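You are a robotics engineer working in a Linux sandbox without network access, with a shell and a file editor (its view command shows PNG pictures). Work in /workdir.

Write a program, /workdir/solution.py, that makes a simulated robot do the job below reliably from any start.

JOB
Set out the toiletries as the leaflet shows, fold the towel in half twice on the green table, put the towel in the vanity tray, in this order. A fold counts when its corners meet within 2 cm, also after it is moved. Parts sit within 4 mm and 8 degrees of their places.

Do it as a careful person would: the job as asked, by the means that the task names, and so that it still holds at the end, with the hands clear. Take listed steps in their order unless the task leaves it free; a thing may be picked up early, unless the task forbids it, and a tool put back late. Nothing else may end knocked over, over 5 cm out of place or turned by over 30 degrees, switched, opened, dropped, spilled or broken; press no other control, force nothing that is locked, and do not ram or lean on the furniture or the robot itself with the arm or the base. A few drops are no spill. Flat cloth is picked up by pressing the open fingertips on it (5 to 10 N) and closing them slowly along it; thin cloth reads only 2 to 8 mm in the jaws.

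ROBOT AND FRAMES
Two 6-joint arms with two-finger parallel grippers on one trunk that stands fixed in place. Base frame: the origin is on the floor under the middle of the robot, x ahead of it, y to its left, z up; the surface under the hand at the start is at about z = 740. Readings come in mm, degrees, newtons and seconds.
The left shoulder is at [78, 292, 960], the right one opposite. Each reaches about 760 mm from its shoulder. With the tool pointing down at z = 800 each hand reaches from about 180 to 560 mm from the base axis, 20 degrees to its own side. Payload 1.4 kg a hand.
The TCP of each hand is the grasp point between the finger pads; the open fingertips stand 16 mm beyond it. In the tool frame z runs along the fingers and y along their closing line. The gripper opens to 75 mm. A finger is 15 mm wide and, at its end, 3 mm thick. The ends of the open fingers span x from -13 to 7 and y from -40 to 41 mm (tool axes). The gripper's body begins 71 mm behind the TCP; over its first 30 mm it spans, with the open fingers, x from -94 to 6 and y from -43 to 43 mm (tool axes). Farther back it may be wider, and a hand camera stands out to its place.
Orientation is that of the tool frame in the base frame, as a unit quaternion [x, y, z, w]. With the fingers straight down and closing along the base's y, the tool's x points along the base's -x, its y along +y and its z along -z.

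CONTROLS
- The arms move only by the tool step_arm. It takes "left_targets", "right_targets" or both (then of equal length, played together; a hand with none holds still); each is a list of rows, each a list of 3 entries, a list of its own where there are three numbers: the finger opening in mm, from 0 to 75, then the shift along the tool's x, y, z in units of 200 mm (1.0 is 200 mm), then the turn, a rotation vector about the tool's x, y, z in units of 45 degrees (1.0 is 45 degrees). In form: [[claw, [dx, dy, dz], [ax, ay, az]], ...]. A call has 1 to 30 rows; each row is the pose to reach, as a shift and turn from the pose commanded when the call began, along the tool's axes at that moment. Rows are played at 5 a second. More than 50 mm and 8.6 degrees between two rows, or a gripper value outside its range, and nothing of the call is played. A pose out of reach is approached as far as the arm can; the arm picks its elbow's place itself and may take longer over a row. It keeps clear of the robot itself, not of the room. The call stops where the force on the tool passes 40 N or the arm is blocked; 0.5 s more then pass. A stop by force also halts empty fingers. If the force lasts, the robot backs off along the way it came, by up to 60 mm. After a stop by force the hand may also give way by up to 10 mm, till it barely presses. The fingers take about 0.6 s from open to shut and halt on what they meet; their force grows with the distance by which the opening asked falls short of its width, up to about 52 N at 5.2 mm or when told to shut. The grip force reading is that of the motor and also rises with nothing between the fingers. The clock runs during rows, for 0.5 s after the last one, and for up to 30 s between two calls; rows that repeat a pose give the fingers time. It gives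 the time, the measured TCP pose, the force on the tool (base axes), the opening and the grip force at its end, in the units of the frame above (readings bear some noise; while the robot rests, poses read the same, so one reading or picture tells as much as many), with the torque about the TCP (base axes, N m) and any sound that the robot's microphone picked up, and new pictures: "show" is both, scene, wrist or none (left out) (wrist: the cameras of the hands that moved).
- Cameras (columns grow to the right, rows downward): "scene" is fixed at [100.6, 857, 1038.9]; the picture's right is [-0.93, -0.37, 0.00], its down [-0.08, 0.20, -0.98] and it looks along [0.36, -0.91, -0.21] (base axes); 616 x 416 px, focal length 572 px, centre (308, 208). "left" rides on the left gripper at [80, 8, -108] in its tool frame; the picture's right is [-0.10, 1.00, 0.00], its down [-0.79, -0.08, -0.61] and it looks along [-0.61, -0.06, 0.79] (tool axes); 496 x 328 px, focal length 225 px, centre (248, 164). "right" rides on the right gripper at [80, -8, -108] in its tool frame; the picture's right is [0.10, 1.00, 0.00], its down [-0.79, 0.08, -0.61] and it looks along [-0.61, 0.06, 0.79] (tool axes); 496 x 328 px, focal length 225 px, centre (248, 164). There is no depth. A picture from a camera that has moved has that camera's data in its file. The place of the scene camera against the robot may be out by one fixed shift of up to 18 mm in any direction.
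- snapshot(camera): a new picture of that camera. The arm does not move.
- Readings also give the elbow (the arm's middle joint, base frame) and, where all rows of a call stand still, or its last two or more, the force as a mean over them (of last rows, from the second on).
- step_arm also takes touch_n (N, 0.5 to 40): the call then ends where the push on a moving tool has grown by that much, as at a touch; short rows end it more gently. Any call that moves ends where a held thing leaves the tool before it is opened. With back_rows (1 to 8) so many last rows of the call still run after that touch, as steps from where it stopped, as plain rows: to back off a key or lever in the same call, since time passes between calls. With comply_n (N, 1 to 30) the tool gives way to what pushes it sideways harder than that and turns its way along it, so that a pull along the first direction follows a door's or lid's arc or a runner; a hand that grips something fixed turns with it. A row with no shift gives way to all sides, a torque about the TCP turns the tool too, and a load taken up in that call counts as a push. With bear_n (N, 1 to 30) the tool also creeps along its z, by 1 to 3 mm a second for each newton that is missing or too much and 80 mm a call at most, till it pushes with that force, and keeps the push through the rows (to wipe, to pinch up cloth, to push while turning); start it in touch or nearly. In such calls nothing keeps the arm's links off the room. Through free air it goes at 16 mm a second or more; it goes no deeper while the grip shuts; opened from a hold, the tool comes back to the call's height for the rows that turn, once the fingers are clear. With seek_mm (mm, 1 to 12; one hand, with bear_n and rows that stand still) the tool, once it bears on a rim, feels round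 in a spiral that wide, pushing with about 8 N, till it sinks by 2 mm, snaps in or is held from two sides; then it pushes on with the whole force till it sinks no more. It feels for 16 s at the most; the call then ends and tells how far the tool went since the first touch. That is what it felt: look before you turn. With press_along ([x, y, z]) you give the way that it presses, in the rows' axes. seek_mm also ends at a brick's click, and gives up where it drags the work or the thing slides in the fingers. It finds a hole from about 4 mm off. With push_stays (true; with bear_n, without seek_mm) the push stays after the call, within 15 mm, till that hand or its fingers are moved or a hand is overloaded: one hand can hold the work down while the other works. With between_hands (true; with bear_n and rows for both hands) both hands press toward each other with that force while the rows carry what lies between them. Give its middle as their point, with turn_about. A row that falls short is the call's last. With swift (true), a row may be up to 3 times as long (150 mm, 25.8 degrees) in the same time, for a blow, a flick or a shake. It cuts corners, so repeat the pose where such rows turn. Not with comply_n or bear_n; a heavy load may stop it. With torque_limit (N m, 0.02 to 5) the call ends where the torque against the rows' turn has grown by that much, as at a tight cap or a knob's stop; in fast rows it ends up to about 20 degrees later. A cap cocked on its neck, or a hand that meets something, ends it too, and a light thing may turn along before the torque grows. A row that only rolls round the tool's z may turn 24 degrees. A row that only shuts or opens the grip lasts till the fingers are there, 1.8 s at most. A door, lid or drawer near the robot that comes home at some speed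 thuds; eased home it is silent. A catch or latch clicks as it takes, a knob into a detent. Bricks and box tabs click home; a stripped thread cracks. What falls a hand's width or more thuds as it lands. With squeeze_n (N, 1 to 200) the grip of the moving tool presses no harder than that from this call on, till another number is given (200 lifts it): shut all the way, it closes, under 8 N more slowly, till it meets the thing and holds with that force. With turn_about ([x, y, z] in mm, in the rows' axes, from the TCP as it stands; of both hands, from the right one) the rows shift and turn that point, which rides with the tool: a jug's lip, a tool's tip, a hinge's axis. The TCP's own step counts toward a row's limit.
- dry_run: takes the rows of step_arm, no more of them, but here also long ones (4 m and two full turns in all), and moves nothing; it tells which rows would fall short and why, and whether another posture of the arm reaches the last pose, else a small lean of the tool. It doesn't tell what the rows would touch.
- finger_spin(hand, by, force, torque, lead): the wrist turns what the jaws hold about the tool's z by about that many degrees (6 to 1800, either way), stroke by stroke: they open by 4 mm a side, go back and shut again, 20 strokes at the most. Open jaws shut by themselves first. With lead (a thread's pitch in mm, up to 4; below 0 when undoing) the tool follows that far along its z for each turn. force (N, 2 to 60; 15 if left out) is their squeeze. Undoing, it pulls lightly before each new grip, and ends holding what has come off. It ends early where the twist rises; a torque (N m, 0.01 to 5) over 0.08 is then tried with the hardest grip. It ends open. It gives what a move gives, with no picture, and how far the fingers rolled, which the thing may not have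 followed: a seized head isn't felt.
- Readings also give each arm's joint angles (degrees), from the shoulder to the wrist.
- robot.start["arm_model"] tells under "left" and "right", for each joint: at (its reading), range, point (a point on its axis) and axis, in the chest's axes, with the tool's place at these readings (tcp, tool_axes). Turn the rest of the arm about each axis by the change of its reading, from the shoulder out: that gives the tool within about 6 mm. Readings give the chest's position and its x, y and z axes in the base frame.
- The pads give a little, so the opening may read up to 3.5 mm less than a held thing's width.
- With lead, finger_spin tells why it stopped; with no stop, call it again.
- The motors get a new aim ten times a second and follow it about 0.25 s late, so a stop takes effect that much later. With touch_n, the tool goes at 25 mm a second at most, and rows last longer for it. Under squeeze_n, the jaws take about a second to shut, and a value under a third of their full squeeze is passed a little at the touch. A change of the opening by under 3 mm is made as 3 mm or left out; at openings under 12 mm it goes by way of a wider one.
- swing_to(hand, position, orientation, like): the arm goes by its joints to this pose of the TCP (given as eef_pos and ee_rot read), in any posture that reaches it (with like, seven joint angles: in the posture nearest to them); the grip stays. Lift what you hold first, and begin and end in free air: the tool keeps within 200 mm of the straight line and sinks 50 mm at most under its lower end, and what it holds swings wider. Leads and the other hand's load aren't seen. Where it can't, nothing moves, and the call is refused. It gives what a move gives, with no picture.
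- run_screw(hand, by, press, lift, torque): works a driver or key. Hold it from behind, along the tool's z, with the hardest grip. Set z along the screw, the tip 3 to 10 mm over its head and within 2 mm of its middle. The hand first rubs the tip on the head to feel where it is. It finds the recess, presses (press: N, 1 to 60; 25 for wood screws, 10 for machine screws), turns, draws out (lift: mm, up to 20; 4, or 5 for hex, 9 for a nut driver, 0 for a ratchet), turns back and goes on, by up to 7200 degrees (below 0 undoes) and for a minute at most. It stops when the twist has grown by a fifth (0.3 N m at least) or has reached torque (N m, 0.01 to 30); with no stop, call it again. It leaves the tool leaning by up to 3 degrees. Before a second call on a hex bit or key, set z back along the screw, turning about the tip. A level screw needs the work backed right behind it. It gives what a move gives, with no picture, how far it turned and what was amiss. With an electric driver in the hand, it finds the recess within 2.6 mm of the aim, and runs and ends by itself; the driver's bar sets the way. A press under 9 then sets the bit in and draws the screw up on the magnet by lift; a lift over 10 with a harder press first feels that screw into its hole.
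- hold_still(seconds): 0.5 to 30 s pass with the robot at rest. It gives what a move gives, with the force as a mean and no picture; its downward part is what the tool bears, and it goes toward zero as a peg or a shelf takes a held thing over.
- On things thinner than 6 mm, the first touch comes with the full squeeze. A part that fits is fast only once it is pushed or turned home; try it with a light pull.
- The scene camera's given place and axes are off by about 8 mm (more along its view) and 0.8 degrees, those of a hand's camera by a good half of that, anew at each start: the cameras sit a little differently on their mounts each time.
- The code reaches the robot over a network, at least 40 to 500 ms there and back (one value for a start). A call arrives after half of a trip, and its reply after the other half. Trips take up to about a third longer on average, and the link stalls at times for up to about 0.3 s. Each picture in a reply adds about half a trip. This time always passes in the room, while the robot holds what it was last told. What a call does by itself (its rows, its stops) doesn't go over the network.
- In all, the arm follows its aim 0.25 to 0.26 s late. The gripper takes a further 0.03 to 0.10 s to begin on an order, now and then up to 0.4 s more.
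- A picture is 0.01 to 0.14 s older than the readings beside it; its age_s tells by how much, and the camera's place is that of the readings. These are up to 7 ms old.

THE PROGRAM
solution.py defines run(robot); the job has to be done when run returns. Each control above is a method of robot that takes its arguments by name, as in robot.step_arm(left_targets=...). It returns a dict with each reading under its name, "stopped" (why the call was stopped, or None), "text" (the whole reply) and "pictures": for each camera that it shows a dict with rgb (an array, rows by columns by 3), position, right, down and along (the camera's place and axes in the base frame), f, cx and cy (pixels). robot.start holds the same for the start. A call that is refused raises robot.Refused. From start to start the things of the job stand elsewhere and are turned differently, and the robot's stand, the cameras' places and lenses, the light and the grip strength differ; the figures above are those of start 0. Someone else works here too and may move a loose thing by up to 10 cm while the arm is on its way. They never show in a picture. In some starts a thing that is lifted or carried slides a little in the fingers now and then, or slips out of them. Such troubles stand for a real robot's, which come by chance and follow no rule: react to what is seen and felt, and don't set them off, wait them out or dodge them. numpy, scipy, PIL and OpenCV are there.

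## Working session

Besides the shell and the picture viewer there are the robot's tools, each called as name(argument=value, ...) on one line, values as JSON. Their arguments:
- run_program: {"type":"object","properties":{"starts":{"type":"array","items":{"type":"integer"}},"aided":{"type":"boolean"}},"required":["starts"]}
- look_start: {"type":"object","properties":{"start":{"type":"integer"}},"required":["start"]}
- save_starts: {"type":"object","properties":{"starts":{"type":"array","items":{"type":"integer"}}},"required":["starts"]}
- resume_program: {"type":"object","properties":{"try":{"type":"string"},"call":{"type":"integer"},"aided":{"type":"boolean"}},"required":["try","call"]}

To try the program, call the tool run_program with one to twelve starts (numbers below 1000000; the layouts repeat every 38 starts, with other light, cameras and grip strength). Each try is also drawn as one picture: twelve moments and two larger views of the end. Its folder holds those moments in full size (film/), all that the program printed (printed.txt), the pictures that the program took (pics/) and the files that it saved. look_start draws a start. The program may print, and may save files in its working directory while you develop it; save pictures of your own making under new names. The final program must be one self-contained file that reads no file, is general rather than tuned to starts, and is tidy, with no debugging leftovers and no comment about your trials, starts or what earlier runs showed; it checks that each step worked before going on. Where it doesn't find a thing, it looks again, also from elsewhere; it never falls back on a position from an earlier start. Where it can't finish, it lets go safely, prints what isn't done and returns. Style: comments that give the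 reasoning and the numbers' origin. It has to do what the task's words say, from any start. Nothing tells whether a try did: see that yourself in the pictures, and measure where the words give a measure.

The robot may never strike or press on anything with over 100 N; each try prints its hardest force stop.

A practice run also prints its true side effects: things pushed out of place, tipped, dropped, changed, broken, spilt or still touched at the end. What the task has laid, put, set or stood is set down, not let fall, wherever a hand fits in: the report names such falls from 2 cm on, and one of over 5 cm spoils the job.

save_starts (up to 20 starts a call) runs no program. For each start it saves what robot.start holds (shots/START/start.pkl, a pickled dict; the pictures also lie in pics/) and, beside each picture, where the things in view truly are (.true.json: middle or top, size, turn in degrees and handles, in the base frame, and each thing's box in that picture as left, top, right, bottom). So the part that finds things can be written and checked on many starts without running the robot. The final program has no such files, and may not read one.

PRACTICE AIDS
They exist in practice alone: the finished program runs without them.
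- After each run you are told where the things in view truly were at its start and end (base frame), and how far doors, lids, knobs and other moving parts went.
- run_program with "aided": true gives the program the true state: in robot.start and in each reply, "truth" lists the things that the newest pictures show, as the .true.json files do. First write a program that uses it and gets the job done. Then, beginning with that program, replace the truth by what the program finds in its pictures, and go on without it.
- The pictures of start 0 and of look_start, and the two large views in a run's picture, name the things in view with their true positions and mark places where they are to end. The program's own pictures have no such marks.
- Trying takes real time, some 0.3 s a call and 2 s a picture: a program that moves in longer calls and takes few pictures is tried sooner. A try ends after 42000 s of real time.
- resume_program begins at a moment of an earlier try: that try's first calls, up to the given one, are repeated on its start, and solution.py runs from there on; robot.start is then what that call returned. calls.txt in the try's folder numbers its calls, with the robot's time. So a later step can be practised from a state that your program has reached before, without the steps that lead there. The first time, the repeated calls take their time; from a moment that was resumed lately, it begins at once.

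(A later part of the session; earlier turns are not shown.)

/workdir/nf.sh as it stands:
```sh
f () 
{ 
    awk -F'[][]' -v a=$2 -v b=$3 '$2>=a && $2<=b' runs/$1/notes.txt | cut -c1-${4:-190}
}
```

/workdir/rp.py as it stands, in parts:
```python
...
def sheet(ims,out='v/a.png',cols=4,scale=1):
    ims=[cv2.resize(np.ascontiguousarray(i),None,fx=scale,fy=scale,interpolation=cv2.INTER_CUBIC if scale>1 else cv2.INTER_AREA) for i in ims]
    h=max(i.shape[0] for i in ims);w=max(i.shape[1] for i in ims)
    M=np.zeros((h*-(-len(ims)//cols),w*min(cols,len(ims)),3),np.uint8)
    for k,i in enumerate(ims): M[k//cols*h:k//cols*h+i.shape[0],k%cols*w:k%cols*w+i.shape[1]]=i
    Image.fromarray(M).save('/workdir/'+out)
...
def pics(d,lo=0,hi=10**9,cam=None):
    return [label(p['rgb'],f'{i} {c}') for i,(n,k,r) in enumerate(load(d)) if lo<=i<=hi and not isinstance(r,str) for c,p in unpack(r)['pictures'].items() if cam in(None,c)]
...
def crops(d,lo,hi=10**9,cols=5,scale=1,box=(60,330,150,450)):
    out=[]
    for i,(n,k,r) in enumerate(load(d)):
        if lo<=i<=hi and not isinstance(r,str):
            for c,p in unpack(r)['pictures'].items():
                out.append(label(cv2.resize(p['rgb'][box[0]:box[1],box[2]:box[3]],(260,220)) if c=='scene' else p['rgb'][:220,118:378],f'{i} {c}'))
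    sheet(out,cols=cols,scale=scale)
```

run_program(starts=[0,1,2,3,4,5,6,7,8,9,10,11], aided=true)

```text
start 0: the program ran to its end; ended at 727 s after 473 calls; force stops 0; side effects: none; picture: runs/034_start0/film.png
truly, at the start (base frame, mm): lotion bottle middle [371.0, 185.0, 779.0], turned 177.0 degrees; mouthwash bottle middle [467.0, 154.0, 779.0], turned 16.0 degrees; bath gel bottle middle [321.0, -171.0, 779.0], turned -171.0 degrees; dental kit middle [473.0, -358.0, 785.0], turned 52.0 degrees; wrapped soap middle [318.0, 3.0, 750.0], turned -2.0 degrees; towel middle [483.0, 265.0, 760.0], its own corners [[502.0, 305.0, 743.0], [526.0, 184.0, 744.0], [438.0, 149.0, 744.0], [431.0, 386.0, 743.0]], 31% lying open; green table top [630.0, 170.0, 740.0], turned -90.0 degrees; vanity tray top [520.0, -91.0, 746.0], turned -90.0 degrees; vanity tray middle [520.0, -125.0, 752.0], turned -90.0 degrees
truly, at the end (base frame, mm): lotion bottle middle [629.0, -228.0, 787.0], turned 120.0 degrees; mouthwash bottle middle [579.0, -229.0, 787.0], turned -23.0 degrees; bath gel bottle middle [530.0, -229.0, 787.0], turned 159.0 degrees; dental kit middle [481.0, -229.0, 793.0], turned 90.0 degrees; wrapped soap middle [421.0, -229.0, 768.0], turned -60.0 degrees; towel middle [535.0, -83.0, 761.0], its own corners [[596.0, -54.0, 749.0], [597.0, -87.0, 774.0], [642.0, -62.0, 769.0], [629.0, -36.0, 779.0]], 25% lying open; green table top [630.0, 170.0, 740.0], turned -90.0 degrees; vanity tray top [520.0, -91.0, 746.0], turned -90.0 degrees; vanity tray middle [520.0, -125.0, 752.0], turned -90.0 degrees

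start 1: the program ran to its end; ended at 814 s after 468 calls; force stops 0; side effects: van towel is still touched; picture: runs/034_start1/film.png
truly, at the start (base frame, mm): lotion bottle middle [430.0, 69.0, 779.0], turned 90.0 degrees; mouthwash bottle middle [443.0, -75.0, 779.0], turned 164.0 degrees; bath gel bottle middle [449.0, -278.0, 779.0], turned 85.0 degrees; dental kit middle [400.0, -146.0, 785.0], turned -89.0 degrees; wrapped soap middle [544.0, -404.0, 750.0], turned -158.0 degrees; towel middle [536.0, 372.0, 762.0], its own corners [[544.0, 408.0, 743.0], [600.0, 292.0, 743.0], [539.0, 264.0, 770.0], [454.0, 470.0, 743.0]], 30% lying open; green table top [730.0, 170.0, 740.0], turned -90.0 degrees; vanity tray top [620.0, -91.0, 746.0], turned -90.0 degrees; vanity tray middle [620.0, -125.0, 752.0], turned -90.0 degrees
truly, at the end (base frame, mm): lotion bottle middle [731.0, -228.0, 787.0], turned 44.0 degrees; mouthwash bottle middle [680.0, -228.0, 787.0], turned -173.0 degrees; bath gel bottle middle [629.0, -229.0, 787.0], turned 85.0 degrees; dental kit middle [581.0, -229.0, 793.0], turned -90.0 degrees; wrapped soap middle [521.0, -229.0, 768.0], turned 179.0 degrees; towel middle [485.0, 375.0, 801.0], its own corners [[472.0, 475.0, 745.0], [542.0, 205.0, 743.0], [514.0, 227.0, 753.0], [480.0, 444.0, 1018.0]], 33% lying open; green table top [730.0, 170.0, 740.0], turned -90.0 degrees; vanity tray top [620.0, -91.0, 746.0], turned -90.0 degrees; vanity tray middle [620.0, -125.0, 752.0], turned -90.0 degrees
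*options)
    ~~~~~~~~~^^^^^^^^^^^^^^^^^^^^^
  File "solution.py", line 290, in play
    raise (Slipped if "left the tool" in reply["stopped"] else Failure)(reply["stopped"])
<run_path>.Slipped: stopped in row 17 (right hand): the held thing left the tool; the commanded pose is now the measured one

start 2: the program ran to its end; ended at 879 s after 495 calls; force stops 0; side effects: none; picture: runs/034_start2/film.png
truly, at the start (base frame, mm): lotion bottle middle [329.0, -387.0, 779.0], turned 47.0 degrees; mouthwash bottle middle [305.0, 117.0, 779.0], turned 123.0 degrees; bath gel bottle middle [391.0, 57.0, 779.0], turned -28.0 degrees; dental kit middle [236.0, -207.0, 785.0], turned 74.0 degrees; wrapped soap middle [214.0, -274.0, 750.0], turned -172.0 degrees; towel middle [309.0, 242.0, 759.0], its own corners [[315.0, 272.0, 743.0], [362.0, 170.0, 744.0], [271.0, 117.0, 743.0], [235.0, 356.0, 743.0]], 32% lying open; green table top [530.0, 120.0, 740.0], turned -90.0 degrees; vanity tray top [420.0, -141.0, 746.0], turned -90.0 degrees; vanity tray middle [420.0, -175.0, 752.0], turned -90.0 degrees; leaflet middle [695.0, -27.0, 873.0], turned -86.0 degrees
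truly, at the end (base frame, mm): lotion bottle middle [531.0, -278.0, 787.0], turned 61.0 degrees; mouthwash bottle middle [481.0, -279.0, 787.0], turned 67.0 degrees; bath gel bottle middle [430.0, -279.0, 787.0], turned -71.0 degrees; dental kit middle [380.0, -279.0, 793.0], turned 91.0 degrees; wrapped soap middle [320.0, -279.0, 768.0], turned -144.0 degrees; towel middle [429.0, -145.0, 763.0], its own corners [[495.0, -122.0, 749.0], [491.0, -179.0, 781.0], [529.0, -115.0, 777.0], [525.0, -107.0, 776.0]], 22% lying open; green table top [530.0, 120.0, 740.0], turned -90.0 degrees; vanity tray top [420.0, -141.0, 746.0], turned -90.0 degrees; vanity tray middle [420.0, -175.0, 752.0], turned -90.0 degrees

start 3: the program ran to its end; ended at 631 s after 414 calls; force stops 0; side effects: none; picture: runs/034_start3/film.png
truly, at the start (base frame, mm): lotion bottle middle [403.0, 119.0, 779.0], turned -58.0 degrees; mouthwash bottle middle [442.0, -349.0, 779.0], turned -98.0 degrees; bath gel bottle middle [524.0, 89.0, 779.0], turned -15.0 degrees; dental kit middle [383.0, -205.0, 785.0], turned 98.0 degrees; wrapped soap middle [372.0, -386.0, 750.0], turned 74.0 degrees; towel middle [537.0, 314.0, 761.0], its own corners [[525.0, 342.0, 743.0], [629.0, 270.0, 743.0], [586.0, 215.0, 754.0], [420.0, 358.0, 743.0]], 29% lying open; green table top [680.0, 120.0, 740.0], turned -90.0 degrees; vanity tray top [570.0, -141.0, 746.0], turned -90.0 degrees; vanity tray middle [570.0, -175.0, 752.0], turned -90.0 degrees
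truly, at the end (base frame, mm): lotion bottle middle [680.0, -279.0, 787.0], turned -105.0 degrees; mouthwash bottle middle [630.0, -279.0, 787.0], turned -94.0 degrees; bath gel bottle middle [580.0, -278.0, 787.0], turned -60.0 degrees; dental kit middle [529.0, -279.0, 793.0], turned 90.0 degrees; wrapped soap middle [469.0, -279.0, 768.0], turned 95.0 degrees; towel middle [583.0, -143.0, 765.0], its own corners [[667.0, -111.0, 749.0], [649.0, -47.0, 750.0], [689.0, -111.0, 769.0], [664.0, -116.0, 767.0]], 26% lying open; green table top [680.0, 120.0, 740.0], turned -90.0 degrees; vanity tray top [570.0, -141.0, 746.0], turned -90.0 degrees; vanity tray middle [570.0, -175.0, 752.0], turned -90.0 degrees

start 4: the program ran to its end; ended at 543 s after 374 calls; force stops 1, the hardest at 40 N; side effects: none; picture: runs/034_start4/film.png
truly, at the start (base frame, mm): lotion bottle middle [428.0, -17.0, 779.0], turned 111.0 degrees; mouthwash bottle middle [376.0, -220.0, 779.0], turned -85.0 degrees; bath gel bottle middle [363.0, -148.0, 779.0], turned -58.0 degrees; dental kit middle [375.0, 35.0, 785.0], turned 71.0 degrees; wrapped soap middle [450.0, -449.0, 750.0], turned -15.0 degrees; towel middle [557.0, 177.0, 761.0], its own corners [[560.0, 204.0, 742.0], [613.0, 96.0, 744.0], [534.0, 76.0, 773.0], [476.0, 278.0, 743.0]], 28% lying open; green table top [680.0, 70.0, 740.0], turned -90.0 degrees; vanity tray top [570.0, -191.0, 746.0], turned -90.0 degrees; vanity tray middle [570.0, -225.0, 752.0], turned -90.0 degrees
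truly, at the end (base frame, mm): lotion bottle middle [679.0, -328.0, 787.0], turned 29.0 degrees; mouthwash bottle middle [629.0, -329.0, 787.0], turned -103.0 degrees; bath gel bottle middle [581.0, -329.0, 787.0], turned -84.0 degrees; dental kit middle [531.0, -329.0, 793.0], turned 90.0 degrees; wrapped soap middle [471.0, -327.0, 768.0], turned -17.0 degrees; towel middle [505.0, 181.0, 743.0], its own corners [[642.0, 373.0, 749.0], [643.0, -19.0, 743.0], [368.0, -15.0, 743.0], [370.0, 379.0, 743.0]], 100% lying open; green table top [680.0, 70.0, 740.0], turned -90.0 degrees; vanity tray top [570.0, -191.0, 746.0], turned -90.0 degrees; vanity tray middle [570.0, -225.0, 752.0], turned -90.0 degrees
lution.py", line 290, in play
    raise (Slipped if "left the tool" in reply["stopped"] else Failure)(reply["stopped"])
<run_path>.Failure: stopped in row 8 (left hand): the force on the tool passed its limit at 40 N (the readings are from after the stop); the commanded pose is now the measured one

start 5: the program ran to its end; ended at 806 s after 491 calls; force stops 0; side effects: none; picture: runs/034_start5/film.png
truly, at the start (base frame, mm): lotion bottle middle [373.0, -16.0, 779.0], turned 157.0 degrees; mouthwash bottle middle [424.0, 128.0, 779.0], turned 86.0 degrees; bath gel bottle middle [393.0, -82.0, 779.0], turned 153.0 degrees; dental kit middle [385.0, -136.0, 785.0], turned -83.0 degrees; wrapped soap middle [479.0, -381.0, 750.0], turned -97.0 degrees; towel middle [518.0, 202.0, 762.0], its own corners [[519.0, 236.0, 743.0], [584.0, 131.0, 744.0], [510.0, 98.0, 772.0], [426.0, 290.0, 743.0]], 28% lying open; green table top [680.0, 120.0, 740.0], turned -90.0 degrees; vanity tray top [570.0, -141.0, 746.0], turned -90.0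 degrees; vanity tray middle [570.0, -175.0, 752.0], turned -90.0 degrees
truly, at the end (base frame, mm): lotion bottle middle [681.0, -278.0, 787.0], turned 151.0 degrees; mouthwash bottle middle [630.0, -279.0, 787.0], turned 30.0 degrees; bath gel bottle middle [580.0, -279.0, 787.0], turned -136.0 degrees; dental kit middle [530.0, -279.0, 793.0], turned -89.0 degrees; wrapped soap middle [471.0, -278.0, 768.0], turned -91.0 degrees; towel middle [580.0, -139.0, 763.0], its own corners [[620.0, -90.0, 749.0], [648.0, -141.0, 771.0], [674.0, -82.0, 759.0], [658.0, -88.0, 759.0]], 24% lying open; green table top [680.0, 120.0, 740.0], turned -90.0 degrees; vanity tray top [570.0, -141.0, 746.0], turned -90.0 degrees; vanity tray middle [570.0, -175.0, 752.0], turned -90.0 degrees

start 6: the program ran to its end; ended at 540 s after 379 calls; force stops 0; side effects: none; picture: runs/034_start6/film.png
truly, at the start (base frame, mm): lotion bottle middle [419.0, 54.0, 779.0], turned 118.0 degrees; mouthwash bottle middle [395.0, -52.0, 779.0], turned 39.0 degrees; bath gel bottle middle [389.0, -157.0, 779.0], turned 139.0 degrees; dental kit middle [361.0, -311.0, 785.0], turned 155.0 degrees; wrapped soap middle [481.0, -402.0, 750.0], turned -109.0 degrees; towel middle [566.0, 309.0, 762.0], its own corners [[571.0, 336.0, 743.0], [628.0, 226.0, 743.0], [555.0, 202.0, 773.0], [486.0, 399.0, 743.0]], 28% lying open; green table top [680.0, 120.0, 740.0], turned -90.0 degrees; vanity tray top [570.0, -141.0, 746.0], turned -90.0 degrees; vanity tray middle [570.0, -175.0, 752.0], turned -90.0 degrees
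truly, at the end (base frame, mm): lotion bottle middle [680.0, -278.0, 787.0], turned 70.0 degrees; mouthwash bottle middle [631.0, -279.0, 787.0], turned -4.0 degrees; bath gel bottle middle [581.0, -279.0, 787.0], turned 110.0 degrees; dental kit middle [531.0, -279.0, 793.0], turned 91.0 degrees; wrapped soap middle [472.0, -278.0, 768.0], turned -99.0 degrees; towel middle [546.0, 241.0, 744.0], its own corners [[603.0, 470.0, 748.0], [692.0, 166.0, 744.0], [495.0, 16.0, 743.0], [348.0, 365.0, 743.0]], 92% lying open; vanity tray top [570.0, -141.0, 746.0], turned -90.0 degrees; leaflet middle [857.0, -110.0, 873.0], turned -81.0 degrees; vanity tray middle [570.0, -175.0, 752.0], turned -90.0 degrees
~~~~~^^^^^^^^^^^^^^^^^^^
  File "solution.py", line 308, in track
    self.play(commands, **options)
    ~~~~~~~~~^^^^^^^^^^^^^^^^^^^^^
  File "solution.py", line 296, in play
    raise Failure("the %s arm did not get to its goal" % arm.name)
<run_path>.Failure: the left arm did not get to its goal

start 7: the program ran to its end; ended at 780 s after 412 calls; force stops 0; side effects: none; picture: runs/034_start7/film.png
truly, at the start (base frame, mm): lotion bottle middle [452.0, 135.0, 779.0], turned -22.0 degrees; mouthwash bottle middle [364.0, -148.0, 779.0], turned 84.0 degrees; bath gel bottle middle [369.0, -233.0, 779.0], turned 98.0 degrees; dental kit middle [385.0, -371.0, 785.0], turned 83.0 degrees; wrapped soap middle [443.0, 44.0, 750.0], turned -172.0 degrees; towel middle [533.0, 317.0, 760.0], its own corners [[525.0, 355.0, 743.0], [621.0, 281.0, 744.0], [591.0, 218.0, 752.0], [421.0, 371.0, 743.0]], 32% lying open; green table top [680.0, 120.0, 740.0], turned -90.0 degrees; vanity tray top [570.0, -141.0, 746.0], turned -90.0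 degrees; vanity tray middle [570.0, -175.0, 752.0], turned -90.0 degrees
truly, at the end (base frame, mm): bath gel bottle middle [580.0, -278.0, 787.0], turned 79.0 degrees; dental kit middle [530.0, -279.0, 793.0], turned 90.0 degrees; wrapped soap middle [471.0, -279.0, 768.0], turned 147.0 degrees; towel middle [575.0, -123.0, 764.0], its own corners [[627.0, -103.0, 749.0], [636.0, -136.0, 777.0], [658.0, -72.0, 784.0], [684.0, -87.0, 776.0]], 22% lying open; green table top [680.0, 120.0, 740.0], turned -90.0 degrees; vanity tray top [570.0, -141.0, 746.0], turned -90.0 degrees; vanity tray middle [570.0, -175.0, 752.0], turned -90.0 degrees

start 8: the program ran to its end; ended at 1062 s after 672 calls; force stops 0; side effects: none; picture: runs/034_start8/film.png
truly, at the start (base frame, mm): lotion bottle middle [355.0, 163.0, 779.0], turned -175.0 degrees; mouthwash bottle middle [454.0, -271.0, 779.0], turned 134.0 degrees; bath gel bottle middle [281.0, 43.0, 779.0], turned -135.0 degrees; dental kit middle [293.0, 140.0, 785.0], turned -155.0 degrees; wrapped soap middle [267.0, -69.0, 750.0], turned -138.0 degrees; towel middle [401.0, 327.0, 762.0], its own corners [[397.0, 363.0, 743.0], [496.0, 282.0, 743.0], [444.0, 231.0, 761.0], [295.0, 384.0, 743.0]], 29% lying open; green table top [580.0, 220.0, 740.0], turned -90.0 degrees; vanity tray top [470.0, -41.0, 746.0], turned -90.0 degrees; vanity tray middle [470.0, -75.0, 752.0], turned -90.0 degrees
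truly, at the end (base frame, mm): lotion bottle middle [581.0, -178.0, 787.0], turned 163.0 degrees; mouthwash bottle middle [531.0, -178.0, 787.0], turned 147.0 degrees; bath gel bottle middle [481.0, -179.0, 787.0], turned 175.0 degrees; dental kit middle [430.0, -178.0, 793.0], turned 91.0 degrees; wrapped soap middle [370.0, -179.0, 768.0], turned 153.0 degrees; towel middle [485.0, -31.0, 763.0], its own corners [[577.0, 6.0, 749.0], [530.0, -67.0, 777.0], [591.0, -10.0, 763.0], [595.0, -9.0, 757.0]], 25% lying open; green table top [580.0, 220.0, 740.0], turned -90.0 degrees; vanity tray top [470.0, -41.0, 746.0], turned -90.0 degrees; vanity tray middle [470.0, -75.0, 752.0], turned -90.0 degrees

start 9: the program ran to its end; ended at 802 s after 531 calls; force stops 0; side effects: none; picture: runs/034_start9/film.png
truly, at the start (base frame, mm): lotion bottle middle [239.0, -109.0, 779.0], turned 94.0 degrees; mouthwash bottle middle [379.0, 67.0, 779.0], turned 176.0 degrees; bath gel bottle middle [258.0, 101.0, 779.0], turned -32.0 degrees; dental kit middle [236.0, -182.0, 785.0], turned 63.0 degrees; wrapped soap middle [343.0, -515.0, 750.0], turned -89.0 degrees; towel middle [398.0, 163.0, 763.0], its own corners [[398.0, 198.0, 743.0], [476.0, 95.0, 743.0], [415.0, 68.0, 784.0], [299.0, 239.0, 743.0]], 28% lying open; green table top [530.0, 70.0, 740.0], turned -90.0 degrees; vanity tray top [420.0, -191.0, 746.0], turned -90.0 degrees; vanity tray middle [420.0, -225.0, 752.0], turned -90.0 degrees; leaflet middle [706.0, -175.0, 873.0], turned -86.0 degrees
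truly, at the end (base frame, mm): lotion bottle middle [531.0, -329.0, 787.0], turned 60.0 degrees; mouthwash bottle middle [481.0, -329.0, 787.0], turned 131.0 degrees; bath gel bottle middle [431.0, -329.0, 787.0], turned -89.0 degrees; dental kit middle [381.0, -329.0, 793.0], turned 90.0 degrees; wrapped soap middle [320.0, -329.0, 768.0], turned -67.0 degrees; towel middle [434.0, -181.0, 765.0], its own corners [[502.0, -148.0, 749.0], [506.0, -187.0, 782.0], [540.0, -153.0, 781.0], [529.0, -139.0, 781.0]], 22% lying open; green table top [530.0, 70.0, 740.0], turned -90.0 degrees; vanity tray top [420.0, -191.0, 746.0], turned -90.0 degrees; vanity tray middle [420.0, -225.0, 752.0], turned -90.0 degrees

start 10: the program ran to its end; ended at 586 s after 332 calls; force stops 0; side effects: van towel is still touched; picture: runs/034_start10/film.png
truly, at the start (base frame, mm): lotion bottle middle [420.0, 73.0, 779.0], turned 79.0 degrees; mouthwash bottle middle [453.0, -490.0, 779.0], turned 81.0 degrees; bath gel bottle middle [371.0, -204.0, 779.0], turned -110.0 degrees; dental kit middle [534.0, -460.0, 785.0], turned -132.0 degrees; wrapped soap middle [370.0, -373.0, 750.0], turned -84.0 degrees; towel middle [490.0, 242.0, 761.0], its own corners [[485.0, 281.0, 743.0], [577.0, 193.0, 743.0], [535.0, 138.0, 770.0], [385.0, 306.0, 743.0]], 31% lying open; green table top [680.0, 70.0, 740.0], turned -90.0 degrees; vanity tray top [570.0, -191.0, 746.0], turned -90.0 degrees; vanity tray middle [570.0, -225.0, 752.0], turned -90.0 degrees
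truly, at the end (base frame, mm): lotion bottle middle [680.0, -329.0, 787.0], turned 34.0 degrees; mouthwash bottle middle [630.0, -328.0, 787.0], turned 112.0 degrees; bath gel bottle middle [580.0, -329.0, 787.0], turned -126.0 degrees; dental kit middle [529.0, -329.0, 793.0], turned -89.0 degrees; wrapped soap middle [471.0, -329.0, 768.0], turned -66.0 degrees; towel middle [444.0, 384.0, 811.0], its own corners [[391.0, 473.0, 769.0], [488.0, 225.0, 744.0], [461.0, 245.0, 769.0], [443.0, 441.0, 1015.0]], 24% lying open; green table top [680.0, 70.0, 740.0], turned -90.0 degrees; vanity tray top [570.0, -191.0, 746.0], turned -90.0 degrees
*options)
    ~~~~~~~~~^^^^^^^^^^^^^^^^^^^^^
  File "solution.py", line 290, in play
    raise (Slipped if "left the tool" in reply["stopped"] else Failure)(reply["stopped"])
<run_path>.Slipped: stopped in row 18 (right hand): the held thing left the tool; the commanded pose is now the measured one

start 11: the program ran to its end; ended at 651 s after 396 calls; force stops 0; side effects: van towel is still touched; picture: runs/034_start11/film.png
truly, at the start (base frame, mm): lotion bottle middle [330.0, -195.0, 779.0], turned 93.0 degrees; mouthwash bottle middle [295.0, -38.0, 779.0], turned -113.0 degrees; bath gel bottle middle [358.0, -44.0, 779.0], turned -7.0 degrees; dental kit middle [335.0, -323.0, 785.0], turned 57.0 degrees; wrapped soap middle [385.0, -432.0, 750.0], turned 158.0 degrees; towel middle [460.0, 178.0, 761.0], its own corners [[469.0, 211.0, 743.0], [531.0, 104.0, 743.0], [464.0, 73.0, 748.0], [368.0, 282.0, 743.0]], 31% lying open; green table top [630.0, 70.0, 740.0], turned -90.0 degrees; vanity tray top [520.0, -191.0, 746.0], turned -90.0 degrees; vanity tray middle [520.0, -225.0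, 752.0], turned -90.0 degrees
truly, at the end (base frame, mm): lotion bottle middle [629.0, -328.0, 787.0], turned 48.0 degrees; mouthwash bottle middle [579.0, -329.0, 787.0], turned -176.0 degrees; bath gel bottle middle [531.0, -329.0, 787.0], turned -46.0 degrees; dental kit middle [481.0, -329.0, 793.0], turned 90.0 degrees; wrapped soap middle [421.0, -329.0, 768.0], turned 170.0 degrees; towel middle [493.0, 170.0, 744.0], its own corners [[615.0, 375.0, 743.0], [637.0, -21.0, 743.0], [382.0, -33.0, 742.0], [359.0, 346.0, 741.0]], 97% lying open; green table top [630.0, 70.0, 740.0], turned -90.0 degrees; vanity tray middle [520.0, -225.0, 752.0], turned -90.0 degrees
rst_fold
    hold.pinch(point, inward, 15)
    ~~~~~~~~~~^^^^^^^^^^^^^^^^^^^
  File "solution.py", line 1617, in pinch
    self.check()
    ~~~~~~~~~~^^
  File "solution.py", line 1621, in check
    raise Slipped("the towel is not in the fingers")
<run_path>.Slipped: the towel is not in the fingers
```

```bash
cd /workdir && for s in 0 2 3 5 7 8 9; do echo "== $s"; grep -E "VARIANT|\] down|FOLD|\] pinched|DRAGGED|laid|STOWED|far corner" runs/034_start$s/notes.txt | cut -c1-150; done
```

```text
== 0
[0] VARIANT 30.00 45.00
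[364] pinched [[248,307,7],[238,-91,3],[-29,-80,3],[-11,304,11]] tips [[-9,290,-1],[-23,-57,4]] D []
[377] down [[-39,213,3],[27,-174,3],[15,-178,19],[-12,210,19]] tips [[-9,198,8],[12,-154,18]] D [27, 13]
[382] FOLD1 [[-43,211,3],[7,-175,3],[-5,-178,18],[-13,212,14]]   D [29, 13]
[409] pinched [[-41,211,3],[12,-167,3],[-2,-154,34],[-12,211,14]] tips [[34,-152,3]] D [28, 18]
[413]   far corner off [-0.07 -5.04  2.5 ]
[415] down [[-41,211,3],[66,129,25],[1,191,49],[-12,211,15]] tips [[37,190,23]] D [47, 28, 24]
[419] FOLD2 [[-40,210,3],[66,129,26],[1,225,13],[-12,210,13]]   D [44, 28, 21]
[450] DRAGGED [[-27,46,3],[79,-32,26],[14,60,13],[0,45,13]]   D [43, 27, 21]
[458] pinched [[-28,45,3],[79,-27,25],[14,56,14],[0,44,13]] tips [[51,-117,9]] D [44, 28, 19]
[467] laid [[290,-315,9],[4,-33,25],[46,-4,20],[30,21,31]] tips [[151,-359,27]] D [60]
[471] STOWED [[290,-315,9],[4,-33,25],[47,-4,20],[31,21,30]]   D [60]
== 2
[0] VARIANT 30.00 45.00
[391] pinched [[319,182,3],[300,-214,3],[43,-186,21],[62,195,6]] tips [[62,176,-1],[49,-169,10]] D []
[404] down [[-10,194,3],[15,-200,2],[6,-186,27],[-4,197,16]] tips [[-4,182,9],[7,-165,19]] D [6, 17]
[409] FOLD1 [[-42,190,3],[14,-201,3],[-3,-190,20],[-24,187,11]]   D [18, 20]
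[436] pinched [[-37,188,3],[19,-201,3],[6,-180,33],[-21,185,11]] tips [[40,-175,5]] D [16, 25]
[440]   far corner off [-6.3 48.4  2.5]
[442] down [[-37,188,3],[59,133,25],[-21,178,42],[-21,185,11]] tips [[13,163,22]] D [19, 16, 7]
[446] FOLD2 [[-37,187,3],[60,133,27],[-29,190,17],[-21,185,11]]   D [8, 16, 9]
[472] DRAGGED [[-9,16,3],[88,-39,27],[-2,17,17],[6,12,11]]   D [7, 15, 9]
[480] pinched [[-9,12,3],[86,-33,26],[-1,14,17],[6,10,10]] tips [[50,-145,8]] D [8, 16, 9]
[489] laid [[294,-341,9],[11,-55,32],[32,14,28],[26,20,28]] tips [[160,-380,26]] D [76]
[493] STOWED [[294,-341,9],[6,-57,32],[32,13,28],[27,20,27]]   D [80]
== 3
[0] VARIANT 0.00 45.00
[307] pinched [[282,206,7],[292,-191,4],[27,-192,3],[39,186,1]] tips [[38,183,0],[36,-170,5]] D []
[320] down [[-40,214,3],[18,-174,2],[6,-175,23],[-12,202,9]] tips [[-13,200,10],[11,-152,21]] D [30, 12]
[325] FOLD1 [[-40,214,3],[18,-175,3],[9,-179,17],[-25,210,9]]   D [16, 10]
[352] pinched [[-41,213,3],[21,-175,3],[15,-164,33],[-26,207,9]] tips [[49,-153,5]] D [16, 13]
[356]   far corner off [-5.8 38.1  2.5]
[358] down [[-41,213,3],[62,145,27],[-14,204,45],[-25,207,9]] tips [[21,188,23]] D [28, 17, 11]
[362] FOLD2 [[-41,213,3],[62,146,27],[-23,219,15],[-26,208,9]]   D [19, 16, 11]
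[391] DRAGGED [[-44,51,3],[59,-16,27],[-26,57,16],[-29,46,9]]   D [19, 16, 11]
[399] pinched [[-44,49,3],[58,-12,25],[-25,53,16],[-29,43,9]] tips [[34,-113,11]] D [19, 16, 11]
[408] laid [[292,-336,9],[-19,63,1],[20,1,23],[-5,-3,18]] tips [[127,-364,27]] D [73]
[412] STOWED [[292,-336,9],[-18,64,1],[22,0,20],[-3,-5,18]]   D [75]
== 5
[0] VARIANT 30.00 45.00
[383] pinched [[203,337,6],[288,-48,6],[30,-91,3],[-38,287,17]] tips [[-34,271,-1],[32,-69,5]] D []
[396] down [[-35,208,3],[24,-179,4],[12,-182,19],[-20,207,20]] tips [[-15,191,4],[10,-159,17]] D [15, 12]
[401] FOLD1 [[-66,200,1],[2,-180,3],[-10,-184,16],[-44,198,11]]   D [22, 13]
[428] pinched [[-64,200,2],[5,-179,3],[4,-168,36],[-42,197,11]] tips [[25,-156,5]] D [22, 11]
[432]   far corner off [-4.92  3.23  2.5 ]
[434] down [[-64,200,2],[54,156,25],[-8,193,50],[-42,197,11]] tips [[13,185,21]] D [56, 22, 72, 34]
[438] FOLD2 [[-63,200,2],[65,163,31],[-22,227,5],[-41,197,11]]   D [49, 22, 36]
[468] DRAGGED [[-65,45,1],[63,10,33],[-24,74,5],[-43,43,11]]   D [50, 22, 36]
[476] pinched [[-65,41,1],[63,9,34],[-23,69,6],[-43,39,11]] tips [[27,-104,12]] D [50, 22, 36]
[485] laid [[245,-315,9],[27,-50,22],[53,8,10],[37,2,10]] tips [[128,-365,28]] D [64]
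[489] STOWED [[245,-315,9],[28,-51,22],[54,8,10],[38,2,10]]   D [64]
== 7
[0] VARIANT 0.00 45.00
[309] pinched [[250,324,3],[295,-70,4],[42,-90,3],[-2,286,4]] tips [[-1,270,1],[46,-70,6]] D []
[322] down [[10,201,1],[22,-191,3],[1,-182,16],[-1,209,16]] tips [[-4,195,11],[5,-157,19]] D [14, 23]
[327] FOLD1 [[12,200,3],[24,-194,4],[1,-185,15],[-2,209,20]]   D [17, 25]
[352] pinched [[9,190,3],[33,-196,3],[3,-194,18],[-3,196,21]] tips [[53,-178,7]] D [13, 30]
[356]   far corner off [2.08 6.85 2.5 ]
[358] down [[10,190,3],[90,122,38],[-8,186,34],[-1,197,23]] tips [[40,170,25]] D [18, 13, 13]
[362] FOLD2 [[10,190,3],[90,122,39],[-12,187,26],[-3,196,21]]   D [22, 14, 13]
[389] DRAGGED [[11,54,3],[91,-16,39],[-10,50,26],[-1,61,21]]   D [21, 14, 14]
[397] pinched [[12,46,3],[89,-23,40],[-10,41,25],[-1,53,20]] tips [[52,-113,11]] D [23, 15, 15]
[406] laid [[252,-328,9],[16,-29,27],[31,31,34],[56,16,27]] tips [[126,-365,25]] D [62]
[410] STOWED [[252,-328,9],[9,-33,28],[31,31,35],[57,16,27]]   D [69]
== 8
[0] VARIANT 0.00 75.00
[566] pinched [[282,253,6],[315,-142,6],[53,-158,3],[27,228,4]] tips [[30,213,2],[55,-132,8]] D []
[579] down [[21,201,1],[22,-189,3],[7,-176,26],[10,211,16]] tips [[7,198,13],[8,-150,23]] D [15, 20]
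[584] FOLD1 [[25,201,3],[14,-190,3],[-4,-181,21],[12,210,25]]   D [16, 20]
[611] pinched [[25,198,3],[18,-190,3],[9,-175,29],[13,204,25]] tips [[45,-167,5]] D [13, 17]
[615]   far corner off [ -1.59 -14.96   2.5 ]
[617] down [[25,198,2],[67,128,23],[-3,192,42],[11,204,20]] tips [[34,176,24]] D [29, 15, 18]
[621] FOLD2 [[25,198,3],[67,128,23],[-9,204,19],[11,206,15]]   D [35, 16, 20]
[647] DRAGGED [[25,53,3],[67,-18,23],[-9,58,19],[11,60,15]]   D [34, 16, 20]
[657] pinched [[26,55,3],[72,-11,24],[-8,60,19],[12,62,15]] tips [[53,-105,15]] D [34, 16, 20]
[666] laid [[301,-311,9],[253,-382,37],[315,-326,26],[320,-325,21]] tips [[129,-351,29]] D [21, 24, 5]
[670] STOWED [[302,-309,9],[255,-382,37],[316,-325,23],[320,-324,17]]   D [21, 23, 4]
== 9
[0] VARIANT 0.00 75.00
[430] pinched [[281,251,3],[364,-138,8],[112,-196,3],[31,189,4]] tips [[36,178,0],[110,-174,5]] D []
[443] down [[17,204,1],[24,-190,3],[15,-177,24],[8,213,20]] tips [[8,202,16],[6,-157,20]] D [12, 16]
[448] FOLD1 [[25,203,3],[31,-189,5],[9,-179,22],[9,213,18]]   D [18, 24]
[472] pinched [[24,202,3],[37,-182,4],[15,-176,29],[8,211,18]] tips [[65,-162,6]] D [19, 23]
[476]   far corner off [ 4.58 -5.65  2.5 ]
[478] down [[24,203,3],[90,143,27],[-7,203,43],[10,211,21]] tips [[47,187,25]] D [31, 16, 19]
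[482] FOLD2 [[24,203,3],[91,141,28],[-13,211,19],[8,212,17]]   D [38, 18, 21]
[508] DRAGGED [[59,2,3],[127,-60,28],[23,8,19],[43,10,17]]   D [36, 17, 20]
[516] pinched [[59,-1,3],[127,-58,31],[24,7,18],[43,9,16]] tips [[91,-156,11]] D [36, 18, 19]
[525] laid [[303,-356,8],[14,-33,36],[37,2,34],[25,13,34]] tips [[165,-421,26]] D [47]
[529] STOWED [[303,-356,9],[11,-38,33],[38,2,32],[25,14,32]]   D [53]
```

```bash
cd /workdir && source nf.sh; f 034_start3 300 362 160; python3 -c "
from rp import *
crops('034_start3',300,366,cols=6)"
```

```text
[303]   corner left [396.1 433.2 742.5] -46.20 0.66
[303]   corner right [399.9  31.4 742.5] 48.80 0.89
[303] hover [[292,203,7],[296,-189,4],[20,-193,3],[36,186,3]]   D []
[304]   down left [-1.4  -0.58  8.58] pitch 0 J3 123.48 [-3.5  0.8 10.1]
[304]   down right [ 1.37  2.17 14.01] pitch 5 J3 72.33 [-1.2 -0.6  8.2]
[305]   pinch left [-6.07 -4.73 -0.69] gap 2.70 [-4.1 -0.6  8.3]
[305]   pinch right [-9.61  0.18  4.18] gap 4.60 [-5.7 -2.   9.8]
[307] pinched [[282,206,7],[292,-191,4],[27,-192,3],[39,186,1]] tips [[38,183,0],[36,-170,5]] D []
[308]   led left [-0.71 -1.2  -2.43] [0 0 0] gap 2.70
[308]   led right [-0.2   0.87 -4.34] [ 0  5 24] gap 1.90
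[309]   led left [-1.3  -1.75 -0.51] [0 0 0] gap 2.70
[309]   led right [2.58 0.98 0.83] [0 5 8] gap 1.90
[310] hanging [[-33,210,19],[21,-182,3],[-28,-200,272],[-27,181,277]] tips [[-26,177,276],[-22,-178,278]] D [30, 52]
[311]   led left [-0.45 -0.96 -1.11] [0 0 0] gap 2.70
[311]   led right [-1.34  2.09  0.29] [ 0  5 16] gap 1.90
[312]   led left [ 1.35 -1.3  -0.99] [0 0 0] gap 2.40
[312]   led right [ 0.19 -0.08 -0.39] [0 5 8] gap 1.90
[316]   corner left [338.7 438.4 742.5] -47.11 0.87
[316]   corner right [359.   35.9 742.5] 47.89 0.85
[317] coming back [[-34,209,3],[20,-180,3],[50,-204,64],[53,179,68]] tips [[53,177,69],[51,-179,68]] D [38]
[318]   led left [-0.86 -2.15 -0.02] [0 0 0] gap 2.40
[318]   led right [ 6.83  3.52 10.73] [0 5 8] gap 1.90
[320] down [[-40,214,3],[18,-174,2],[6,-175,23],[-12,202,9]] tips [[-13,200,10],[11,-152,21]] D [30, 12]
[325] FOLD1 [[-40,214,3],[18,-175,3],[9,-179,17],[-25,210,9]]   D [16, 10]
[338] shot 3 cover 0.51 [[337. 437. 743.] [397.  49. 743.] [388.  45. 757.] [352. 433. 749.]] 0.50
[344] strip [[-40,214,3],[18,-175,3],[9,-179,17],[-25,210,9]]   D [16, 10]
[349]   corner left [360.4  46.8 742.5] 42.10 0.70
[350]   down left [-2.15 -1.49 11.35] pitch 5 J3 58.52 [-0.5  0.   6.6]
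[351]   pinch left [-10.5   -3.01   4.28] gap 7.30 [ 3.6 -5.5  7.2]
[352] pinched [[-41,213,3],[21,-175,3],[15,-164,33],[-26,207,9]] tips [[49,-153,5]] D [16, 13]
[354]   led left [-0.18  0.29 -0.85] [0 5 0] gap 4.30
[356]   corner left [434.5 443.  742.5] 225.70 0.54
[356] over [[-41,213,3],[63,135,34],[-16,178,86],[-25,207,9]] tips [[22,169,65]] D [43, 17, 30]
[356]   far corner off [-5.8 38.1  2.5]
[357]   led left [1.17 0.22 1.09] [0 5 0] gap 4.30
[358] down [[-41,213,3],[62,145,27],[-14,204,45],[-25,207,9]] tips [[21,188,23]] D [28, 17, 11]
[362] FOLD2 [[-41,213,3],[62,146,27],[-23,219,15],[-26,208,9]]   D [19, 16, 11]
```

View /workdir/v/a.png

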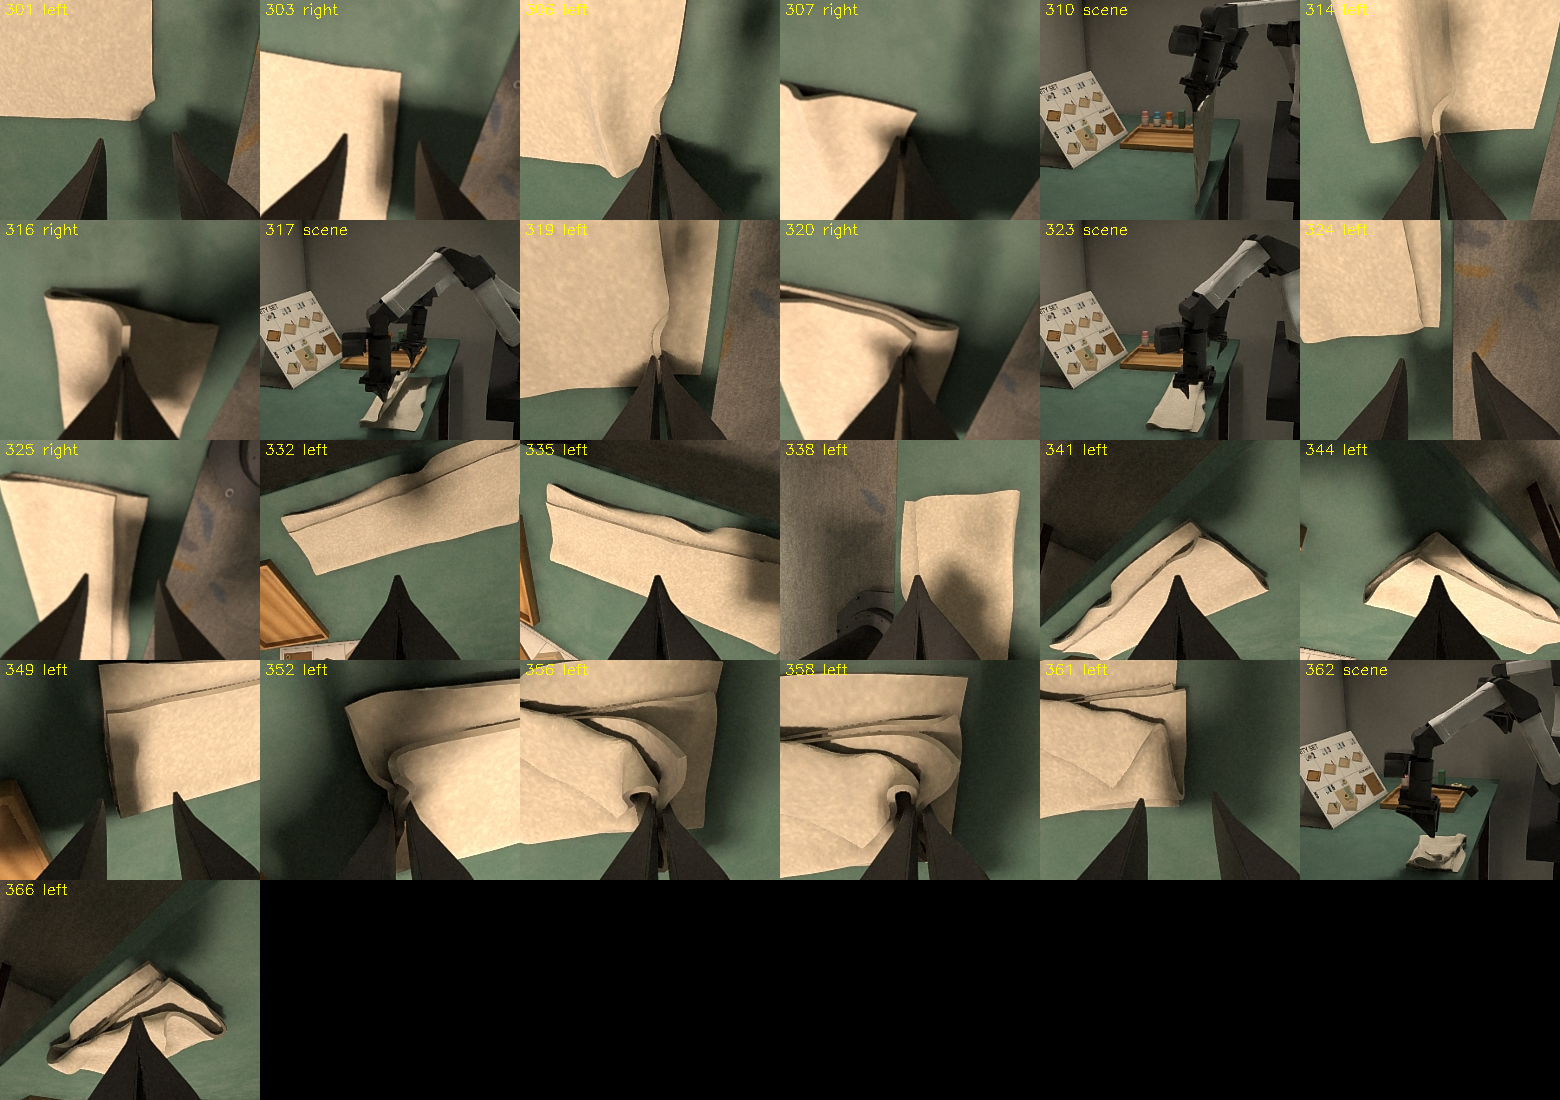

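```bash
cd /workdir && sed -n '/def pinch/,/def check/p' exp/towel_v2.txt; source nf.sh; for s in 024_start1 024_start17; do grep -E "  down |  pinch |hover \[|\] pinched|\] down" runs/$s/notes.txt | head -7| cut -c1-150; done;  for s in 1 4 6 10 11; do echo == $s; grep -v "^ \|^Trace" runs/034_start$s/notes.txt | tail -12 | head -10 | cut -c1-150; done
```

```text
    def pinch(self, point, inward, press=5.0, drag=0.0):
        """The inner finger holds the cloth down while the outer one sweeps the edge up against it."""
        body, way = self.body, heading(inward)
        poses = {}
        for arm in self.places:
            poses[arm] = self.pose(arm, at(point, TABLE_Z + 2), inward, gap=JAWS)
            self.pitches[arm] = self.pitch
        body.move_all({arm: [(p - JAWS / 2 * way + z * UP, R) for z in (35, 0)] for arm, (p, R) in poses.items()}, speed=70)
        for arm in poses: note("  down", arm.name, (arm.pose()[0] - poses[arm][0] + JAWS / 2 * way) @ turn(inward * UP), "pitch", self.pitches[arm], "J3", arm.q[2], arm.force)  #dbg
        try:
            body.move_all({arm: [(p - (JAWS / 2 - 3) * way, R, JAWS), (p + drag * way, R, 0)] for arm, (p, R) in poses.items()},
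                          speed=12, press=press)
        except Slipped:  # the cloth gives way between the pads as it rises
            for arm in poses:
                body.grip(arm, 0, rows=3, press=press)
        for arm in poses: note("  pinch", arm.name, (arm.pose()[0] - poses[arm][0]) @ turn(inward * UP), "gap", arm.opening, arm.force)  #dbg
        self.check()

    def check(self):
[358] hover [[250,208,8],[327,-182,3],[54,-226,3],[-20,148,3]]   D []
[359]   down left [-0.58  0.71  0.69] pitch 0 J3 117.57 [-0.3 -0.8  2.4]
[359]   down right [1.3  0.17 5.18] pitch 30 J3 65.20 [-3.2 -3.2  3.8]
[360]   pinch left [-11.24  -2.47  -0.87] gap 3.70 [-4.  -0.6  6.2]
[360]   pinch right [-6.05  1.3   4.23] gap 4.00 [-5.3 -2.9  7.2]
[363] pinched [[241,208,8],[318,-182,3],[77,-215,6],[-3,148,1]] tips [[0,138,1],[74,-201,6]] D []
[378] down [[-11,203,3],[-13,-194,3],[18,-177,11],[17,194,9]] tips [[16,186,10],[16,-161,14]] D [30, 36]
[630] hover [[21,-106,9],[149,269,3],[407,168,3],[274,-202,3]]   D []
[631]   down left [ 3.57 -0.43 -1.66] pitch 0 J3 65.12 [-2.  -1.4  3. ]
[631]   down right [-0.06  3.54  6.14] pitch 30 J3 60.40 [0.5 1.6 3. ]
[632]   pinch left [-1.94 -3.95 -2.83] gap 3.80 [-2.2  0.6  7.2]
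[632]   pinch right [-7.72  3.64  4.43] gap 4.60 [-2.9 -2.5  6.4]
[635] pinched [[33,-100,11],[171,256,3],[402,173,3],[259,-197,3]] tips [[163,240,-1],[48,-83,7]] D []
[650] down [[21,-189,16],[36,190,9],[4,196,4],[1,-199,4]] tips [[30,176,7],[29,-168,13]] D [25, 33]
== 1
[461] hover [[254,154,3],[280,-202,3],[6,-236,3],[-20,160,3]]   D []
[462]   down left [-0.38 -0.2   8.93] pitch 0 J3 119.30 [-1.8 -1.1  8.9]
[462]   down right [-0.31  0.48 15.33] pitch 5 J3 64.35 [-0.3  1.3  7.8]
[463]   pinch left [-12.46  -5.41  -0.93] gap 1.80 [-4.7 -2.  10.8]
[463]   pinch right [-10.28  -1.6    5.97] gap 4.00 [-5.4 -1.7 10.7]
[465] pinched [[247,185,3],[270,-212,3],[18,-236,3],[-12,157,5]] tips [[-10,137,0],[16,-213,7]] D []
[466]    >> step_arm stopped in row 17 (right hand): the held thing left the tool; the commanded pose is now the measured one
[466] STOPPED stopped in row 17 (right hand): the held thing left the tool; the commanded pose is now the measured one
[468] Traceback (most recent call last):
<run_path>.Slipped: stopped in row 17 (right hand): the held thing left the tool; the commanded pose is now the measured one
== 4
[363] SPREAD [[353.5 383.4 745. ] [353.5 -11.6 745. ]]
[371]   corner left [352.9 384.1 742.5] -42.60 0.88
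[371]   corner right [357.2 -16.6 742.5] 51.20 0.79
[371] hover [[244,160,9],[279,-231,3],[5,-251,3],[-27,142,3]]   D []
[372]    >> step_arm stops so far: 1, the hardest at 40 N stopped in row 8 (left hand): the force on the tool passed its limit at 40 N (the readings a
[372] STOPPED stopped in row 8 (left hand): the force on the tool passed its limit at 40 N (the readings are from after the stop); the commanded pose 
[373]    >> swing_to stops so far: 1, the hardest at 40 N
[374]    >> swing_to stops so far: 1, the hardest at 40 N
[374] Traceback (most recent call last):
<run_path>.Failure: stopped in row 8 (left hand): the force on the tool passed its limit at 40 N (the readings are from after the stop); the commanded
== 6
[329] site [378.8 226.2 740. ] 0.13 [-195.  400.  740.] 23.92
[336] shot 2 cover 0.31 [[575. 338. 743.] [632. 228. 743.] [559. 204. 773.] [489. 400. 743.]] 0.28
[336] stroke [157.4 207.8 152.3  19.1  27.5] lack 242.91
[355] shot 4 cover 0.57 [[576. 276. 747.] [572. 119. 744.] [464. -29. 743.] [345. 210. 743.]] 0.56
[355] stroke [130.5 123.3 130.1   0.   27.6] lack 184.77
[374] shot 4 cover 0.87 [[538. 500. 747.] [611. 190. 744.] [429.  25. 743.] [314. 377. 717.]] 0.89
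[374] stroke [44.3 62.1 13.1  0.3  0. ] lack 67.98
[378]    >> step_arm left hand out of reach, approached as far as the arm can: row 5 (row 5: the arm is stretched; short by 10.0 mm and 0.0 degrees)
[379] Traceback (most recent call last):
<run_path>.Failure: the left arm did not get to its goal
== 10
[325] hover [[252,230,7],[275,-162,4],[0,-176,3],[-2,202,3]]   D []
[326]   down left [-2.22 -1.08  8.45] pitch 0 J3 125.47 [-3.8 -0.9 10.2]
[326]   down right [-0.89  0.1  17.04] pitch 5 J3 67.50 [-3.4 -2.6  9.2]
[327]   pinch left [-9.12 -7.61 -0.64] gap 3.50 [-3.7 -1.6  8.6]
[327]   pinch right [-9.01  1.32  7.43] gap 3.60 [-3.4 -1.4  9.8]
[329] pinched [[246,230,7],[269,-164,4],[7,-171,3],[-5,201,1]] tips [[-6,193,0],[14,-148,8]] D []
[330]    >> step_arm stopped in row 18 (right hand): the held thing left the tool; the commanded pose is now the measured one
[330] STOPPED stopped in row 18 (right hand): the held thing left the tool; the commanded pose is now the measured one
[332] Traceback (most recent call last):
<run_path>.Slipped: stopped in row 18 (right hand): the held thing left the tool; the commanded pose is now the measured one
== 11
[384] SPREAD [[341.8 365.1 745. ] [352.2 -29.7 745. ]]
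[394]   corner left [338.6 354.4 742.5] -39.70 0.88
[394]   corner right [359.7 -35.4 742.5] 50.30 0.85
[394] hover [[278,134,3],[332,-256,3],[60,-294,3],[9,89,4]]   D []
[395]   down left [-4.96 -1.63  7.  ] pitch 0 J3 147.52 [-7.   2.4 21.8]
[395]   down right [-1.31 -0.09 12.74] pitch 0 J3 95.08 [-1.8  0.   7.6]
[396]   pinch left [-15.3   -5.37  -2.25] gap 0.00 [-6.6  1.1 15.2]
[396]   pinch right [-10.2   -2.53   3.17] gap 2.50 [-4.2 -2.4  9.5]
[396] Traceback (most recent call last):
<run_path>.Slipped: the towel is not in the fingers
```

```bash
cd /workdir && python3 -c "
from rp import *
P=pics('034_start3',356,356)+pics('034_start3',366,366)+pics('034_start9',428,430)
sheet([p[:220,100:400] for p in P],cols=2,scale=2.2)"
```

```text
(no output)
```

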